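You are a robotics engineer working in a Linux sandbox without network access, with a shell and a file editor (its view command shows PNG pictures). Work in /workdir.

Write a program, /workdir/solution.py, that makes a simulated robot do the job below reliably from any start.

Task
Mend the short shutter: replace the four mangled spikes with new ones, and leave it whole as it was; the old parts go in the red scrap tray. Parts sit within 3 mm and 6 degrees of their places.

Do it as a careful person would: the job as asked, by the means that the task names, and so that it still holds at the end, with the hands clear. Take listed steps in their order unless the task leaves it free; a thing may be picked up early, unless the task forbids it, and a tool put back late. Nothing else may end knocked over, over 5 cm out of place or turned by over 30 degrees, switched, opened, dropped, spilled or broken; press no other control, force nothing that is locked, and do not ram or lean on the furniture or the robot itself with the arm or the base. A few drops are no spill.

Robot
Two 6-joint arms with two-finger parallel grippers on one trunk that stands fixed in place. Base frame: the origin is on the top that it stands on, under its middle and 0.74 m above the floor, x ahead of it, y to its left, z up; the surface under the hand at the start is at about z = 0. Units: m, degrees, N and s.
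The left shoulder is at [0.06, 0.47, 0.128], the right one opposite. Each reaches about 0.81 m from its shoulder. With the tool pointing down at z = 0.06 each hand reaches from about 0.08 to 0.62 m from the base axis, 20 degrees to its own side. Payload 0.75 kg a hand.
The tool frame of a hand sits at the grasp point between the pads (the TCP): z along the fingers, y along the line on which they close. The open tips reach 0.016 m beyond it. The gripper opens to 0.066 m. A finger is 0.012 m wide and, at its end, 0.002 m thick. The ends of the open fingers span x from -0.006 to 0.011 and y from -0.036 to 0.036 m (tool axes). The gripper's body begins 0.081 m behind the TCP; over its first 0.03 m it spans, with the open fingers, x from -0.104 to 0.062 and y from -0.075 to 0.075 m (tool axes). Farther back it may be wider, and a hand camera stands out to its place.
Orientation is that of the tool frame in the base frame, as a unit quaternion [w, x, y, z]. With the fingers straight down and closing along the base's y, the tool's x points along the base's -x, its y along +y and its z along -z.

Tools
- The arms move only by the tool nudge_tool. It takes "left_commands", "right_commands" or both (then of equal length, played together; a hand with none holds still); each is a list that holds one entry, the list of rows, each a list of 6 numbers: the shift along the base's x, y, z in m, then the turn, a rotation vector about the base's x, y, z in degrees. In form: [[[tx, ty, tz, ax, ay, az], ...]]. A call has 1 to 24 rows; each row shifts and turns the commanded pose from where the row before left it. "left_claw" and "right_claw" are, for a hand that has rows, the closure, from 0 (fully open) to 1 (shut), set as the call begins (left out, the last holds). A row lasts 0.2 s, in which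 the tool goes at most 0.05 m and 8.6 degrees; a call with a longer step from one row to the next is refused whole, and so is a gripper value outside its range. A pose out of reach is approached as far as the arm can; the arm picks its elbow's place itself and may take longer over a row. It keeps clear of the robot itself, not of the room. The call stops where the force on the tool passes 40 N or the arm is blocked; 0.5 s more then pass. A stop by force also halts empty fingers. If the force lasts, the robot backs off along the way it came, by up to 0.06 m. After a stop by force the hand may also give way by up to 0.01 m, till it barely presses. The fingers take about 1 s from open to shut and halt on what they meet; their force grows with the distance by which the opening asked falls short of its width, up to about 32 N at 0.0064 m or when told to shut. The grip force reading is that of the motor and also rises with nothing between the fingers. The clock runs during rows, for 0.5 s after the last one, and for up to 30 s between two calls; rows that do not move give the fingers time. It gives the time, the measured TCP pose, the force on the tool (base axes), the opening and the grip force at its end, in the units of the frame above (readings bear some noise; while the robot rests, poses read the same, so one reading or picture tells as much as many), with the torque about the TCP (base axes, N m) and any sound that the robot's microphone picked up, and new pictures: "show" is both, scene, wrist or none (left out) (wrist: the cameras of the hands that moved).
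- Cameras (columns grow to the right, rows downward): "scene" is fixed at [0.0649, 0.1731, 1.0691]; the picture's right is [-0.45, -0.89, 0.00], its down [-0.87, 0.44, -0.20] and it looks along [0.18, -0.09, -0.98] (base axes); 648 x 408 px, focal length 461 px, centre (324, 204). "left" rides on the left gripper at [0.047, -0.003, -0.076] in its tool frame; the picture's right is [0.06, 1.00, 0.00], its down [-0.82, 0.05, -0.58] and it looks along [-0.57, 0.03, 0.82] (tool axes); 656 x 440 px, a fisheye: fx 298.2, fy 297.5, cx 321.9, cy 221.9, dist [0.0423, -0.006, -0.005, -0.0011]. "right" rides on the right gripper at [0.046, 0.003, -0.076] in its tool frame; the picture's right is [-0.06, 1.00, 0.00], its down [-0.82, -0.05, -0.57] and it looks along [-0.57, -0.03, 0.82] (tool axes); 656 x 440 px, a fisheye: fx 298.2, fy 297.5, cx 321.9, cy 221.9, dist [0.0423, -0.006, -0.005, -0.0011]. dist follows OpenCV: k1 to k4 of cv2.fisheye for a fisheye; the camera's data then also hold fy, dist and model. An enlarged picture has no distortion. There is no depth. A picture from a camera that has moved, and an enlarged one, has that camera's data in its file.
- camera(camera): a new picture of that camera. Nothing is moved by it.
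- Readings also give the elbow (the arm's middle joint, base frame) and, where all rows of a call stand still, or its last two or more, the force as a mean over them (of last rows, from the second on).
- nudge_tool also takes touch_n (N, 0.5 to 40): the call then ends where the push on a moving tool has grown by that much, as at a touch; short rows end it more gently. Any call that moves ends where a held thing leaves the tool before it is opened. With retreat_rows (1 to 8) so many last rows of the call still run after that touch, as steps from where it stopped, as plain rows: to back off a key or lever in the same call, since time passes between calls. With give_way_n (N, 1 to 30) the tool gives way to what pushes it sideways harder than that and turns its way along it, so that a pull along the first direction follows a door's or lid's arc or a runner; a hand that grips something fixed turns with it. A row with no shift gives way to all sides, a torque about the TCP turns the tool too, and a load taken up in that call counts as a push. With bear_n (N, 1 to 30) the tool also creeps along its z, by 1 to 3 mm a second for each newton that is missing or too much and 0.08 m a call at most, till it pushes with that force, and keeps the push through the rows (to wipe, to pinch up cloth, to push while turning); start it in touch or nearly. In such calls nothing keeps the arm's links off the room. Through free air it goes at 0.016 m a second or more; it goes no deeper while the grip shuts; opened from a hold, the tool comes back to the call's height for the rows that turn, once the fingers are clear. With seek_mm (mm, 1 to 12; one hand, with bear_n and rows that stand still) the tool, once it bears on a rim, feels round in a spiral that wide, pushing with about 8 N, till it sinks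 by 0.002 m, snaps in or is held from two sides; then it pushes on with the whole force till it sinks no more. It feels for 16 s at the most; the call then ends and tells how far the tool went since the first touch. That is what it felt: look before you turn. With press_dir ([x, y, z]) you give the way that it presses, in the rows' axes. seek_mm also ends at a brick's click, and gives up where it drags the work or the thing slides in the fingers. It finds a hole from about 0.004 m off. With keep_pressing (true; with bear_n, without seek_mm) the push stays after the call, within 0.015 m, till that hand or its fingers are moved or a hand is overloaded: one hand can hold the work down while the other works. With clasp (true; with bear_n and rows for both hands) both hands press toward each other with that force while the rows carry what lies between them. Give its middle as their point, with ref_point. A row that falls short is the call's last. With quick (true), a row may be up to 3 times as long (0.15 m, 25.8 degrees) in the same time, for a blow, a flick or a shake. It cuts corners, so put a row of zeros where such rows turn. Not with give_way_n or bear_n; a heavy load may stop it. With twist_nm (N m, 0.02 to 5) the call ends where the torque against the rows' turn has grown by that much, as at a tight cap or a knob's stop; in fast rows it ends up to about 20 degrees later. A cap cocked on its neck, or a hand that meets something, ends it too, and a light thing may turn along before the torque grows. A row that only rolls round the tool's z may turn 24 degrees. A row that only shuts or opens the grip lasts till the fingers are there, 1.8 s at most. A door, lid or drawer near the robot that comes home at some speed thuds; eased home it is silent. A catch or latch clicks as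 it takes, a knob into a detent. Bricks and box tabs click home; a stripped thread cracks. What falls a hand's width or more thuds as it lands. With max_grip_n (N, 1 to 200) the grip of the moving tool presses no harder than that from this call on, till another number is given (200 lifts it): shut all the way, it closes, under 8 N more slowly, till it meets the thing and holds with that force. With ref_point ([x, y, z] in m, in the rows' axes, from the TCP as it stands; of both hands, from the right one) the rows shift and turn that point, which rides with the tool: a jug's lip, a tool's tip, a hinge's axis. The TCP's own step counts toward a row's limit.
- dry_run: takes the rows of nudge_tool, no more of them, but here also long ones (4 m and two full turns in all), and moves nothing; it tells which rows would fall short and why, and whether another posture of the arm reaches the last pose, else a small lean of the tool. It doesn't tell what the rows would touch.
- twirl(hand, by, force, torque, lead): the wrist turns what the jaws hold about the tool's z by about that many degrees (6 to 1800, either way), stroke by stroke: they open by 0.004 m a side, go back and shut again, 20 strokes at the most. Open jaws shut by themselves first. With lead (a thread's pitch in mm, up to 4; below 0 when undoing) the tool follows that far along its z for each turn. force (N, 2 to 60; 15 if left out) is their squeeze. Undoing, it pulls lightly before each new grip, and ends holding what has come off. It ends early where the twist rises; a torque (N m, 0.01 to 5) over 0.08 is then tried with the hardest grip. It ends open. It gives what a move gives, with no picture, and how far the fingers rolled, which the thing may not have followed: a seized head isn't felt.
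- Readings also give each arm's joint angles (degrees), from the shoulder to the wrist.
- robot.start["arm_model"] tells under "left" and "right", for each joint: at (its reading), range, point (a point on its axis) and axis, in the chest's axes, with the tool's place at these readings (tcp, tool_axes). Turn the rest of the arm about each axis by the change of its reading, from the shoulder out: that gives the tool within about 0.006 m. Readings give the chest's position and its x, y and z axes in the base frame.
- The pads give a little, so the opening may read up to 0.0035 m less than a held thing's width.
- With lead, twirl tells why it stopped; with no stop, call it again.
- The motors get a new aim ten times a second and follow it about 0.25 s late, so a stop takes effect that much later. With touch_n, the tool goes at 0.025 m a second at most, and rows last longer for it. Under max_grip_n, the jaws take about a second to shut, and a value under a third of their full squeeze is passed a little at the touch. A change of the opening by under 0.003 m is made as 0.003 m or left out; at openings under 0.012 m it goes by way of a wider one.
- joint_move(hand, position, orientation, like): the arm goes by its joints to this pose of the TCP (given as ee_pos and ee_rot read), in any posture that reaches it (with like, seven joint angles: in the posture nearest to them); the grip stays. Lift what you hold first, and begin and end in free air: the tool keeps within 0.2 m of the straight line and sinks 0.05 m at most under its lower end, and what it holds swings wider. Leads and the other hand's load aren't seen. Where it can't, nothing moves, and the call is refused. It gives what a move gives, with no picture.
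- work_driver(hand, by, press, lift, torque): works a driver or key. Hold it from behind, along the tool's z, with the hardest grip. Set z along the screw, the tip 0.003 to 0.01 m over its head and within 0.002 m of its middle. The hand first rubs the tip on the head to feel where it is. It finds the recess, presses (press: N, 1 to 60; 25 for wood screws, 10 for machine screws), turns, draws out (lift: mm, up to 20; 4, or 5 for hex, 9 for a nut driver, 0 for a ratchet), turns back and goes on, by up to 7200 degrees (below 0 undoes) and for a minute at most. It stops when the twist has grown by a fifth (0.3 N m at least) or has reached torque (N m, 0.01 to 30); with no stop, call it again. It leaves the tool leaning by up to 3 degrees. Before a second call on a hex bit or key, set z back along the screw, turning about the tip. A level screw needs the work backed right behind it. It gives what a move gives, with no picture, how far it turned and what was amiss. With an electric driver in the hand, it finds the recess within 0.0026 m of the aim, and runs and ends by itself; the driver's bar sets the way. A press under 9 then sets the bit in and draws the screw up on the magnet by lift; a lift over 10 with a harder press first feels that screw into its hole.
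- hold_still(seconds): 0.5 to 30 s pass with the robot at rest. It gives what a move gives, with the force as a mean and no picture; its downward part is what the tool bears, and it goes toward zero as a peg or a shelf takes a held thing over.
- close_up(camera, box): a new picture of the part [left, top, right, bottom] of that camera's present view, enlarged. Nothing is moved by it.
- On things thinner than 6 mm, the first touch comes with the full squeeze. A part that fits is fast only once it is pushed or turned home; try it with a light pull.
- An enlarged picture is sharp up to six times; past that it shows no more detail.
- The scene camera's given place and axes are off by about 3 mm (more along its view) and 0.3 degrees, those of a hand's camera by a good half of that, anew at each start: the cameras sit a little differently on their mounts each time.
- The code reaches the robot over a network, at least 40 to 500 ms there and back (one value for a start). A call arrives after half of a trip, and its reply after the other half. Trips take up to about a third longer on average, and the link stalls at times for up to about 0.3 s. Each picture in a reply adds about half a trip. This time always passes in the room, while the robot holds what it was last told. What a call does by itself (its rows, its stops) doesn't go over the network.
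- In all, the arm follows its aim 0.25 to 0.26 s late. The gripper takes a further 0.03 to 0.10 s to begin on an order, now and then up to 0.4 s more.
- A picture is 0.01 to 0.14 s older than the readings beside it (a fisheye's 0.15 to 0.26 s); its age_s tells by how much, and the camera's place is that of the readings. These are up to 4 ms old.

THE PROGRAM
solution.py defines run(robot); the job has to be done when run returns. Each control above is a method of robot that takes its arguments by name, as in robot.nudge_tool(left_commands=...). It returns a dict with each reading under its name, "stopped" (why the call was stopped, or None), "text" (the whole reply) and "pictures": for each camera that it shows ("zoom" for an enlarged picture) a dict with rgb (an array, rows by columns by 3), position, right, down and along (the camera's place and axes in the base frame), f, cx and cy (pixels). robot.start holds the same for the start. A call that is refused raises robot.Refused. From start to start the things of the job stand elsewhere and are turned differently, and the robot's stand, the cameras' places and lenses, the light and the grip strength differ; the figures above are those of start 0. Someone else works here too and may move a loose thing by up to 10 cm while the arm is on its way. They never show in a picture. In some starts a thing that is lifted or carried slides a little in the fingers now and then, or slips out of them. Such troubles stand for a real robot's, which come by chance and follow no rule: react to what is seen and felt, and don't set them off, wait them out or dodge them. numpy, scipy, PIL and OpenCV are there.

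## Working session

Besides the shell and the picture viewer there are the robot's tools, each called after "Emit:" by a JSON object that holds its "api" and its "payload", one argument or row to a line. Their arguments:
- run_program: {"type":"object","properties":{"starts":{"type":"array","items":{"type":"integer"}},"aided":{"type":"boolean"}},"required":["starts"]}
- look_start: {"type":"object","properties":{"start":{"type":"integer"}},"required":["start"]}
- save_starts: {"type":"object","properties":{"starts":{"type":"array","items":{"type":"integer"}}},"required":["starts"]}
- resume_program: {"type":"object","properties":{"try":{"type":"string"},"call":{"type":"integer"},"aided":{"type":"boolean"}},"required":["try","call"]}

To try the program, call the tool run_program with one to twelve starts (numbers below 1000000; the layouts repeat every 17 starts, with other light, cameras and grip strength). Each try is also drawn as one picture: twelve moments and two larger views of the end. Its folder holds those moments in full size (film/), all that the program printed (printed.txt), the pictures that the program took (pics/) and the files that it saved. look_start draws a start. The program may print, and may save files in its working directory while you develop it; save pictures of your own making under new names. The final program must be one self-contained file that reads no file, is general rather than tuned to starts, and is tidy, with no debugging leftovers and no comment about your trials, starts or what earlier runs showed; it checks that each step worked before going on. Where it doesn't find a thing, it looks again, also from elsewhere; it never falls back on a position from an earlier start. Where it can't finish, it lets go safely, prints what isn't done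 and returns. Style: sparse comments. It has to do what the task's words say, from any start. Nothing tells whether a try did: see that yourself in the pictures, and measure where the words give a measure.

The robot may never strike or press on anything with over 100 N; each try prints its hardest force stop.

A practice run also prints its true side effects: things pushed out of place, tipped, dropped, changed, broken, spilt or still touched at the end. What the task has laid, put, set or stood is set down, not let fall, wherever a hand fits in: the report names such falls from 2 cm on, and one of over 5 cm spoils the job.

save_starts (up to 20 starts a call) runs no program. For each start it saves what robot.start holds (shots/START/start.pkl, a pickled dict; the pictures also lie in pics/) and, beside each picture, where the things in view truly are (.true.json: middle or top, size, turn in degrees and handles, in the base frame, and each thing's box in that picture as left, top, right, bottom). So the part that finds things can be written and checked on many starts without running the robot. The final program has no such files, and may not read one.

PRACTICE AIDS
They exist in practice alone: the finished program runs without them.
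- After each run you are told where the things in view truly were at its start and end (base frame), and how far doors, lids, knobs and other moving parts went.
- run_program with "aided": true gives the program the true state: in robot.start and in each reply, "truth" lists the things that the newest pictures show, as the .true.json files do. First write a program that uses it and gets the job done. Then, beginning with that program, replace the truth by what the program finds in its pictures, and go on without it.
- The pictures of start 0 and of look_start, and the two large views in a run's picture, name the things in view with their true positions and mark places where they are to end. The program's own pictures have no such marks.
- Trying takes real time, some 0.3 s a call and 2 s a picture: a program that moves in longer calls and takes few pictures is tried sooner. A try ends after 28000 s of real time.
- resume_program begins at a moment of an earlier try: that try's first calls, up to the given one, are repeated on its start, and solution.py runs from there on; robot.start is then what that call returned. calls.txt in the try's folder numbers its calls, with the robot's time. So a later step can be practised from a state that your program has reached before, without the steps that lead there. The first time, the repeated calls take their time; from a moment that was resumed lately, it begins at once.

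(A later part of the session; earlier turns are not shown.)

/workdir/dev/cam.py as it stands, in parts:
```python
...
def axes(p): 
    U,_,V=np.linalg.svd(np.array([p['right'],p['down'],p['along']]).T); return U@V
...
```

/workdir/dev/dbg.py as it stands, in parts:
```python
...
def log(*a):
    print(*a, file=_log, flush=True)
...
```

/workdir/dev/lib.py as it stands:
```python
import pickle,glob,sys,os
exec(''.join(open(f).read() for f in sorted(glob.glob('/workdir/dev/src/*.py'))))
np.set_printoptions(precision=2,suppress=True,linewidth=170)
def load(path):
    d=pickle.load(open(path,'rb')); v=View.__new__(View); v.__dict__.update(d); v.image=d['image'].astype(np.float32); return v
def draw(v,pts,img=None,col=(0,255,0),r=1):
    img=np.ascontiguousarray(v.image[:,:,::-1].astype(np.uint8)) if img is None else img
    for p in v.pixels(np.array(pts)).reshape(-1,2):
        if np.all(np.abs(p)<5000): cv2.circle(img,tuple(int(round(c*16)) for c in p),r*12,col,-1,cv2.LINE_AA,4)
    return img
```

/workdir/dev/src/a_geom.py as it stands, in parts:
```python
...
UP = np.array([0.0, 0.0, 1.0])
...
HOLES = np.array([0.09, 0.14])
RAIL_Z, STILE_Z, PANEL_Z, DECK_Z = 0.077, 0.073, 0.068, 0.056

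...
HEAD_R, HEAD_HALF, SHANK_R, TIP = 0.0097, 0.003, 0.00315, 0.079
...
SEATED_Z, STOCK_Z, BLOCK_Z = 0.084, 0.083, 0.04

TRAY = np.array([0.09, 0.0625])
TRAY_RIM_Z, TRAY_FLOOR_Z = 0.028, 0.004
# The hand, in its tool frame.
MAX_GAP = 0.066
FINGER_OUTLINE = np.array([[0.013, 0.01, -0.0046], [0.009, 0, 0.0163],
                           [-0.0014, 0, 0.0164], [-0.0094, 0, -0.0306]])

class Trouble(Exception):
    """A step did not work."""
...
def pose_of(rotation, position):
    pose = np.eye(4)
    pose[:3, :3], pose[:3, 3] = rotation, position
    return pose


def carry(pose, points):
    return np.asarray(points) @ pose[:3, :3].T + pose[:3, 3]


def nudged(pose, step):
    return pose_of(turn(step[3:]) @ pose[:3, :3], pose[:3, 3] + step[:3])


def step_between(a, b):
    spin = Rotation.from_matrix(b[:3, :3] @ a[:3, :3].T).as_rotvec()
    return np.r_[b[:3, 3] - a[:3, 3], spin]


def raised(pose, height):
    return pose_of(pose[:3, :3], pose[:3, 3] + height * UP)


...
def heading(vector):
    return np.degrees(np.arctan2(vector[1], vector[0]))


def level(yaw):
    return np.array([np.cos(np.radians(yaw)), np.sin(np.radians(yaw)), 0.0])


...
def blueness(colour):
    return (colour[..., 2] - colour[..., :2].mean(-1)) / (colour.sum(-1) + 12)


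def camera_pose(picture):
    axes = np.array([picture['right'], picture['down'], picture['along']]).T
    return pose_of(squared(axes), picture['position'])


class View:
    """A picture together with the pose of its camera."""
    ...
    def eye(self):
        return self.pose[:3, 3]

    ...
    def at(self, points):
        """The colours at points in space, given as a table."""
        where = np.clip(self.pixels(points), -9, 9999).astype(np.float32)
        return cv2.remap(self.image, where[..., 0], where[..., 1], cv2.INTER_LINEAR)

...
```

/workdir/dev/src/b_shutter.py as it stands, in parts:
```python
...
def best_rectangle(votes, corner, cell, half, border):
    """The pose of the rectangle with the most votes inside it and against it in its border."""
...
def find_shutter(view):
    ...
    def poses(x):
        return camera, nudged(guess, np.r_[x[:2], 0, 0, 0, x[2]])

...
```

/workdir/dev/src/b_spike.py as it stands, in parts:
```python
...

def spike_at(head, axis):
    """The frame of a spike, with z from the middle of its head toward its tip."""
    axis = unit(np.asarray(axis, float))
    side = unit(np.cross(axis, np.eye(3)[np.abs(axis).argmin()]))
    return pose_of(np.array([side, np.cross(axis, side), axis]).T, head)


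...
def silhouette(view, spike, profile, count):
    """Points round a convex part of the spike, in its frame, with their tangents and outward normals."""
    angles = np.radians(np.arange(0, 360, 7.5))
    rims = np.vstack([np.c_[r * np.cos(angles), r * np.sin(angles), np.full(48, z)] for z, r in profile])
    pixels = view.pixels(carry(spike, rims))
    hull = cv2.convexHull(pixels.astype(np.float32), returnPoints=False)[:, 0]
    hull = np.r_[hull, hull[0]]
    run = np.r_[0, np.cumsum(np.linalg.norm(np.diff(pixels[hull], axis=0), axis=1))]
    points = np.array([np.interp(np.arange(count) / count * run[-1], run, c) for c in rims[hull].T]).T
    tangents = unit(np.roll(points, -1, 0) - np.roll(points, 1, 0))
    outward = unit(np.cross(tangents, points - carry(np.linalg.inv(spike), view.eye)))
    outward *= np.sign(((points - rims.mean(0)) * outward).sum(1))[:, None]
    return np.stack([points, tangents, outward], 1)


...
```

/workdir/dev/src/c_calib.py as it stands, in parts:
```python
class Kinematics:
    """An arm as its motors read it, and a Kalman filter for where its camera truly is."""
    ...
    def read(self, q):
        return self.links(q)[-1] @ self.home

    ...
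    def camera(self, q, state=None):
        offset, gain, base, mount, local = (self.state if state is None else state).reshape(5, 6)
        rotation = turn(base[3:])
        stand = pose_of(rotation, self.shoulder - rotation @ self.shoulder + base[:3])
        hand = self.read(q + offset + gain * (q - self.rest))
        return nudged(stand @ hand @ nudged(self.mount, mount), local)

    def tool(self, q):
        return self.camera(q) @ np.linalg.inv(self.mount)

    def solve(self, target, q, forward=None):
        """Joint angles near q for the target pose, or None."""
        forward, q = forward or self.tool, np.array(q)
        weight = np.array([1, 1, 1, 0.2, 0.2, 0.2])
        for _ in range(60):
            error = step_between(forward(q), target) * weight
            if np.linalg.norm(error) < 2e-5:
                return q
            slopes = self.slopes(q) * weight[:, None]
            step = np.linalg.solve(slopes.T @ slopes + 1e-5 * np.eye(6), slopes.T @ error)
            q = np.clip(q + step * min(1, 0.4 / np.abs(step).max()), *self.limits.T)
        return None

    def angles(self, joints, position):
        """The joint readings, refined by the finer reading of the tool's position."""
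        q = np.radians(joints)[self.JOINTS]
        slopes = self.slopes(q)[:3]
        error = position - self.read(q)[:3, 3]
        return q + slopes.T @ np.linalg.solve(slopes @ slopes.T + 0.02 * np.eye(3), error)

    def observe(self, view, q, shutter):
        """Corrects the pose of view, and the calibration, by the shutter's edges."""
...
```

```bash
cd /workdir/dev; cp -r src src_v0; python3 - <<'E'
p='src/a_geom.py'; s=open(p).read()
s=s.replace("0.077, 0.073, 0.068, 0.056","0.077, 0.073, 0.073, 0.056")
s=s.replace("TRAY = np.array([0.09, 0.0625])","TRAY = np.array([0.09, 0.0625])")
s=s.replace('''def camera_pose''','''def wrapped(angle, period=360):
    return (angle + period / 2) % period - period / 2


def grid(*spans):
    """All combinations of the ranges given as (half width, step)."""
    ranges = [np.arange(-round(half / step), round(half / step) + 1) * step for half, step in spans]
    return np.stack(np.meshgrid(*ranges, indexing='ij'), -1).reshape(-1, len(spans))


def ring(radius, count=24):
    return np.array([radius * level(yaw) for yaw in np.arange(count) * 360 / count])


def camera_pose''')
open(p,'w').write(s)
p='src/b_spike.py'; s=open(p).read()
s=s[s.index('def spike_at'):]
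s=s.replace('''    angles = np.radians(np.arange(0, 360, 7.5))
    rims = np.vstack([np.c_[r * np.cos(angles), r * np.sin(angles), np.full(48, z)] for z, r in profile])
''','''    rims = np.vstack([ring(radius, 48) + z * UP for z, radius in profile])
''')
open(p,'w').write(s)
E
cat > src/b_things.py <<'E'
def peaks(score, least, spacing, count):
    """The places of the highest scores, at least spacing cells apart."""
    score, places = score.copy(), []
    while len(places) < count and score.max() > least:
        x, y = np.unravel_index(score.argmax(), score.shape)
        places.append(np.array([x, y]))
        cv2.circle(score, (int(y), int(x)), spacing, -1.0, -1)
    return places


def is_red(colour):
    return (colour[..., 0] > 1.9 * colour[..., 1]) & (colour[..., 0] > 55)


def is_wood(colour):
    red, green, blue = np.moveaxis(colour, -1, 0)
    return (red > 1.65 * blue) & (red > 1.15 * green) & (red < 1.9 * green) & (red > 60)


def find_tray(view):
    """The tray's floor, with x along its length."""
    corner, cell = np.array([-0.05, -0.65]), 0.004
    colour = view.plan(corner, (190, 220), cell, (TRAY_RIM_Z + TRAY_FLOOR_Z) / 2)
    votes = np.where(is_red(colour), 1.0, np.where(colour.max(-1) > 75, -1.0, 0.0))
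    score, tray = best_rectangle(votes, corner, cell, TRAY, 0.02)
    return raised(tray, TRAY_FLOOR_Z) if score > 0.45 else None


def find_stock(view):
    """The heads of the new spikes that stand in the wooden block."""
    corner, cell = np.array([0.0, -0.05]), 0.002
    blue = blueness(view.plan(corner, (360, 400), cell, STOCK_Z + HEAD_HALF)) > 0.0
    radius = np.linalg.norm(grid((0.02, cell), (0.02, cell)), axis=1).reshape(21, 21)
    inner, outer = radius < 0.007, (radius > 0.014) & (radius < 0.02)
    score = cv2.filter2D(blue.astype(np.float32), -1, inner / inner.sum() - outer / outer.sum())
    heads = [np.r_[corner + cell * place, STOCK_Z] for place in peaks(score, 0.55, 12, 12)]
    return [head for head in heads if is_wood(view.at([ring(0.017) + [*head[:2], BLOCK_Z]])).mean() > 0.3]


def find_hole(view, near):
    """The middle of the open hole at about that place, or None."""
    places = near + grid((0.004, 0.0004), (0.004, 0.0004), (0, 1))
    inner, outer = (view.at(places[:, None] + ring(radius)).mean(-1) for radius in (0.003, 0.0056))
    darkness = np.clip(1 - inner / (np.median(outer, axis=1, keepdims=True) + 5), 0, 0.5).mean(1)
    darkness -= np.clip(1 - outer / (np.median(outer, axis=1, keepdims=True) + 5), 0, 0.5).mean(1)
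    return places[darkness > darkness.max() - 0.02].mean(0) if darkness.max() > 0.25 else None


def find_bars(view, middle, half, z, cell=0.0015):
    """Where a spike might lie at the level z, as pairs of middle and direction, the likeliest first."""
    size = 2 * int((half + 0.07) / cell) + 1
    corner = middle[:2] - cell * (size // 2)
    plan = cv2.GaussianBlur(view.plan(corner, (size, size), cell, z), (0, 0), 0.001 / cell)
    shade = np.log(plan + 12)
    along = np.abs(np.arange(-0.066, 0.0661, cell))
    inner, outer = along < 0.036, along > 0.047
    shape = (inner / inner.sum() - 0.7 * outer / outer.sum())[:, None]
    best, way = np.zeros((size, size), np.float32), np.zeros((size, size))
    for yaw in range(-90, 90, 4):
        spin = cv2.getRotationMatrix2D((size // 2, size // 2), -yaw, 1)
        turned = cv2.warpAffine(shade, spin, (size, size), borderMode=cv2.BORDER_REPLICATE)
        sides = [turned - np.roll(turned, round(s * 0.0075 / cell), 1) for s in (-1, 1)]
        ridge = np.minimum(*map(unlikeness, sides)) * ((sides[0] * sides[1]).sum(-1) > 0)
        score = cv2.filter2D(np.minimum(ridge / 0.3, 1), -1, shape)
        score = cv2.warpAffine(score, spin, (size, size), flags=cv2.WARP_INVERSE_MAP | cv2.INTER_LINEAR)
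        way[score > best], best = yaw, np.maximum(score, best)
    places = [p for p in peaks(best, 0.4, int(0.025 / cell), 12) if np.abs(p - size // 2).max() * cell <= half]
    return [(np.r_[corner + cell * p, z], level(way[tuple(p)]), best[tuple(p)]) for p in places]


E
cat > src/d_arm.py <<'E'
class Arm:
    """Moves one hand in the calibrated frame."""

    PLAY = np.radians([0.08, 0.85, 0.45, 0.06, 0.15, 0.06])

    def __init__(self, robot, side):
        self.robot, self.side = robot, side
        self.kin = Kinematics(robot.start, side)
        self.sign = np.sign(self.kin.axes[0, 2])
        self.slack = np.zeros(6)
        self.heard = ''
        self.note(robot.start)

    def note(self, reply):
        self.q = self.kin.angles(reply[self.side + '_joint angles'], reply[self.side + '_ee_pos'])
        self.gap = reply[self.side + '_finger_gap']
        self.heard += str(reply.get('heard', ''))

    @property
    def pose(self):
        return self.kin.tool(self.q)

    def bearing(self, point):
        return heading(np.asarray(point) - self.kin.shoulder)

    def posture(self, pose):
        """The joint angles for the pose, with the elbow up and the wrist bent down; or None."""
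        bearing = self.bearing(carry(pose, WRIST))
        roll = wrapped(heading(pose[:3, 1]) - 90 - bearing)
        q = self.kin.solve(pose, np.radians([self.sign * bearing, 10, 90, 0, 60, -self.sign * roll]))
        return q if q is not None and q[4] > 0 else None

    def effort(self, *poses):
        """How awkward the worst of the poses is: 0 at ease, infinite out of safe reach."""
        worst = 0.0
        for pose in poses:
            q = self.posture(pose)
            if q is None:
                return np.inf
            _, _, elbow, forearm, wrist, roll = np.abs(np.degrees(q))
            room = np.degrees(np.minimum(q - self.kin.limits[:, 0], self.kin.limits[:, 1] - q)).min()
            clearance = np.linalg.norm((carry(pose, WRIST) - self.kin.shoulder)[:2])
            strains = np.array([(55 - elbow) / 27, (40 - wrist) / 24, (forearm - 40) / 50, (roll - 90) / 70,
                                (20 - room) / 14, (0.22 - clearance) / 0.09])
            if strains.max() > 1:
                return np.inf
            worst = max(worst, (np.maximum(strains, 0) ** 2).sum())
        return worst

    def easiest(self, choices, poses):
        """Of the (choice, cost) pairs, the choice whose poses(choice) cost least with their effort."""
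        best, least = None, np.inf
        for choice, cost in sorted(choices, key=lambda pair: pair[1]):
            if cost < least:
                total = cost + self.effort(*poses(choice))
                if total < least:
                    best, least = choice, total
        return best

    def command(self, rows, **options):
        reply = self.robot.nudge_tool(**{self.side + '_commands': [rows]}, **options)
        self.note(reply)
        if reply['stopped']:
            self.slack = np.zeros(6)
        return reply

    def follow(self, path, **options):
        """Takes the joints along the path, their friction taken up ahead; tells whether it met something."""
        here, before, slack, rows = self.kin.read(self.q + self.slack), self.q, self.slack, []
        for q in path:
            slack = np.clip(slack + 8 * (q - before), -self.PLAY, self.PLAY)
            aim = self.kin.read(q + slack)
            step = step_between(here, aim)
            parts = int(max(np.linalg.norm(step[:3]) / 0.048, np.linalg.norm(step[3:]) / 0.145)) + 1
            rows += [(np.r_[step[:3], np.degrees(step[3:])] / parts).tolist()] * parts
            here, before = aim, q
        for first in range(0, len(rows), 24):
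            stopped = self.command(rows[first:first + 24], **options)['stopped']
            if stopped and 'touch_n' in options and 'as was asked' in stopped:
                return True
            if stopped:
                raise Trouble(stopped)
        self.slack = slack
        return False

    def move(self, *poses, stride=0.008, **options):
        """Goes along straight lines through the poses."""
        here, path = self.pose, [self.q]
        for pose in poses:
            step = step_between(here, pose)
            count = int(max(np.linalg.norm(step[:3]) / stride, np.linalg.norm(step[3:]) / (4 * stride))) + 1
            for k in range(1, count + 1):
                q = self.kin.solve(nudged(here, step * k / count), path[-1])
                if q is None or np.abs(q - path[-1]).max() > 0.5:
                    raise Trouble('the %s arm cannot reach there' % self.side)
                path.append(q)
            here = pose
        return self.follow(path[1:], **options)

    def travel(self, pose, height=0.0):
        """Goes to the pose by way of that height, as straight as the arm's reach allows."""
        start, goal = self.q, self.posture(pose)
        if goal is None:
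            raise Trouble('the %s arm cannot reach there' % self.side)
        ends = self.pose[:3, 3], pose[:3, 3]
        corners = [ends[0], *(np.r_[end[:2], max(end[2], height)] for end in ends), ends[1]]
        path = []
        for leg, (a, b) in enumerate(zip(corners, corners[1:])):
            swing = np.abs(goal - start).max() if leg == 1 else 0
            for share in np.linspace(0, 1, int(max(np.linalg.norm(b - a) / 0.03, swing / 0.11)) + 2)[1:]:
                q = start + np.clip(leg - 1 + share, 0, 1) * (goal - start)
                path.append(self.kin.toward(a + share * (b - a), q))
        self.follow(path[:-1] + [goal])

    def settle(self, target, point=(0, 0, 0), tolerance=(0.0012, 0.003, 1.5), tries=4):
        """Corrects till the tool-frame point lies as in the target pose, sparing the joints that stick.

        The tolerance holds sideways, in height and in degrees.
        """
        weight = 1 / np.array([tolerance[0]] * 2 + [tolerance[1]] + [np.radians(tolerance[2])] * 3)
        offset = pose_of(np.eye(3), point)

        def size(e):
            return max(np.linalg.norm(e[:2]), abs(e[2]), np.linalg.norm(e[3:]))

        for _ in range(tries):
            error = step_between(self.pose @ offset, target @ offset) * weight
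            if size(error) < 1:
                return
            slopes = self.kin.slopes(self.q)
            slopes[:3] += np.cross(slopes[3:].T, self.pose[:3, :3] @ point).T
            slopes *= weight[:, None]

            def correction(stuck):
                free = slopes * ~stuck
                return np.linalg.solve(free.T @ free + 2000 * np.eye(6), free.T @ error)

            stuck = np.zeros(6, bool)
            for joint in (1, 2):
                trial = stuck | (np.arange(6) == joint)
                turns_back = correction(stuck)[joint] * self.slack[joint] < 0
                if turns_back and size(error - slopes @ correction(trial)) < 0.7:
                    stuck = trial
            self.follow([self.q + correction(stuck)])

    def rest(self, **options):
        return self.command([[0.0] * 6], **options)

    def open(self, width=MAX_GAP):
        self.rest(**{self.side + '_claw': 1 - width / MAX_GAP})

    def shut(self, force=200):
        self.rest(**{self.side + '_claw': 1.0}, max_grip_n=force)

    def look(self, shutter):
        """A picture from the hand's camera; it refines the calibration where it shows the shutter."""
        picture = self.rest(show='wrist')['pictures'][self.side]
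        view = View(picture, self.kin.camera(self.q))
        view.anchored = self.kin.observe(view, self.q, shutter)
        return view

    def zoom(self, view, points, margin=30):
        """An enlarged picture of the points in the present view."""
        pixels = np.clip(view.pixels(points), 0, view.size)
        low, high = pixels.min(0) - margin, pixels.max(0) + margin
        half = np.clip((high - low).max(), 110, view.size[1]) / 2
        middle = np.clip((low + high) / 2, half, view.size - half)
        box = [int(v) for v in (*(middle - half), *(middle + half))]
        return View(self.robot.close_up(camera=self.side, box=box)['pictures']['zoom'], view.pose)


E
python3 - <<'E'
p='/workdir/dev/src/c_calib.py'; s=open(p).read()
s=s.replace('''    def solve(self, target, q, forward=None):
        """Joint angles near q for the target pose, or None."""
        forward, q = forward or self.tool, np.array(q)
        weight = np.array([1, 1, 1, 0.2, 0.2, 0.2])
        for _ in range(60):
            error = step_between(forward(q), target) * weight
''','''    def solve(self, target, q):
        """Joint angles near q for the target pose, or None."""
        weight = np.array([1, 1, 1, 0.2, 0.2, 0.2])
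        for _ in range(30):
            error = step_between(self.tool(q), target) * weight
''')
s=s.replace('''    def angles(self''','''    def toward(self, position, q):
        """Joint angles near q that bring the tool to the position, tilting it where the arm is stretched."""
        rotation, start = self.tool(q)[:3, :3], q
        weight = np.array([1, 1, 1, 0.05, 0.05, 0.05])
        for _ in range(8):
            error = step_between(self.tool(q), pose_of(rotation, position)) * weight
            slopes = self.slopes(q) * weight[:, None]
            q = q + np.linalg.solve(slopes.T @ slopes + 3e-4 * np.eye(6), slopes.T @ error + 1e-4 * (start - q))
        return q

    def angles(self''')
open(p,'w').write(s)
p='/workdir/dev/src/a_geom.py'; s=open(p).read()
s=s.replace("MAX_GAP = 0.066\n","MAX_GAP = 0.066\nWRIST = np.array([0, 0, -0.2])\n")
open(p,'w').write(s)
E
cat > t_find.py <<'E'
from lib import *
import json,time
for s in range(17):
    st=pickle.load(open('../shots/%d/start.pkl'%s,'rb')); p=st['pictures']['scene']; v=View(p,camera_pose(p))
    d=json.load(open(glob.glob('/workdir/shots/%d/pics/*scene*.true.json'%s)[0])); d=d if isinstance(d,list) else d.get('things',d)
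    g=lambda n:[t for t in d if t['name']==n]
    t=find_tray(v); tt=g('spike tray')[0]; b=np.array([t['centre'] for t in g('blue spike')]); hs=find_stock(v)
    print(s,tt['top'],tt['yaw'],None if t is None else (1000*(t[:2,3]-tt['top'][:2]),round(heading(t[:3,0])-tt['yaw']-90)),b[[0,-1],:2].ravel(),[round(1000*np.linalg.norm(b[:,:2]-h[:2],axis=1).min()) for h in hs])
R='../runs/008_start0/'
v=load(R+'n_lying.pkl'); t=time.time(); print(find_bars(v,np.array([.346,.05]),0.06,.08),time.time()-t)
v=load(R+'e_old.pkl'); print(find_bars(v,np.array([.346,.05]),0.06,.08))
v=load(R+'o_tray.pkl'); print(find_tray(v))
st=pickle.load(open('../shots/0/start.pkl','rb')); p=st['pictures']['scene']; sh=find_shutter(View(p,camera_pose(p))); h=carry(sh,[-.09,.14,RAIL_Z])
for n in ('i_new','j_new','c_old','l_new','m_new'):
    f=find_hole(load(R+n+'.pkl'),h); print(n,None if f is None else 1000*(f-h))
for n in ('f_new','a_old'): print(find_stock(load('../runs/007_start0/%s.pkl'%n)))
E
python3 t_find.py
```

```text
0 [0.325, -0.214, 0.004] -78.0 (array([ 5., -0.]), 0) [0.25 0.38 0.41 0.37] [4, 4, 1, 5]
1 [0.41, -0.157, 0.004] -91.0 (array([ 4., -1.]), -2) [0.25 0.49 0.39 0.44] [1, 2, 4, 7]
2 [0.326, -0.176, 0.004] -99.0 (array([ 4., -2.]), 0) [0.21 0.44 0.35 0.5 ] [5, 5, 7]
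3 [0.269, -0.203, 0.004] -84.0 (array([9., 1.]), 0) [0.26 0.41 0.41 0.37] [11, 8, 10, 11]
4 [0.296, -0.314, 0.004] -94.0 None [0.19 0.33 0.34 0.33] [10, 11, 11, 10]
5 [0.412, -0.212, 0.004] -87.0 (array([-2.,  6.]), 0) [0.28 0.37 0.43 0.39] [5, 5, 5, 6, 240]
6 [0.437, -0.243, 0.004] -85.0 (array([1., 5.]), -2) [0.23 0.42 0.38 0.37] [4, 5, 6, 4]
7 [0.336, -0.221, 0.004] -90.0 (array([-2., -1.]), -3) [0.26 0.42 0.41 0.38] [2, 4, 8, 8]
8 [0.448, -0.245, 0.004] -86.0 (array([14., -1.]), -1) [0.37 0.4  0.52 0.46] [10, 9, 13, 11]
9 [0.281, -0.229, 0.004] -84.0 (array([  5., -21.]), 0) [0.35 0.45 0.5  0.4 ] [5, 5, 5, 1, 156, 223]
10 [0.36, -0.208, 0.004] -97.0 (array([ 6., -2.]), 1) [0.4  0.4  0.56 0.39] [8, 4, 5, 5]
11 [0.366, -0.333, 0.004] -93.0 (array([4., 3.]), 0) [0.26 0.35 0.41 0.34] [5, 7, 6, 4]
12 [0.46, -0.245, 0.004] -87.0 (array([10.,  3.]), 0) [0.17 0.31 0.32 0.33] [5, 2, 2, 7]
13 [0.382, -0.274, 0.004] -80.0 (array([ 4., -4.]), -1) [0.26 0.36 0.4  0.42] [3, 5, 4, 4]
14 [0.364, -0.181, 0.004] -95.0 (array([-2., -1.]), 2) [0.4  0.41 0.55 0.45] [6, 9, 8, 6]
15 [0.416, -0.238, 0.004] -84.0 (array([2., 8.]), 0) [0.24 0.44 0.39 0.38] [9, 8, 9, 11]
16 [0.254, -0.31, 0.004] -104.0 None [0.19 0.32 0.34 0.27] [1, 3, 4, 4]
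[(array([0.35, 0.05, 0.08]), array([ 0., -1.,  0.]), np.float32(0.978441))] 0.1538372039794922
[(array([0.29, 0.1 , 0.08]), array([0.07, 1.  , 0.  ]), np.float32(0.9924432)), (array([0.29, 0.07, 0.08]), array([ 0.07, -1.  ,  0.  ]), np.float32(0.9791701)), (array([0.35, 0.06, 0.08]), array([0.07, 1.  , 0.  ]), np.float32(0.8670918))]
[[ 0.98 -0.21  0.    0.33]
 [ 0.21  0.98  0.   -0.21]
 [ 0.    0.    1.    0.  ]
 [ 0.    0.    0.    1.  ]]
i_new [ 0.04 -0.67  0.  ]
j_new [-0.8  -0.07  0.  ]
c_old [-0.57  0.17 -0.  ]
l_new None
m_new None
[array([0.41, 0.37, 0.08]), array([0.44, 0.31, 0.08])]
[array([0.41, 0.37, 0.08]), array([0.35, 0.37, 0.08])]
```

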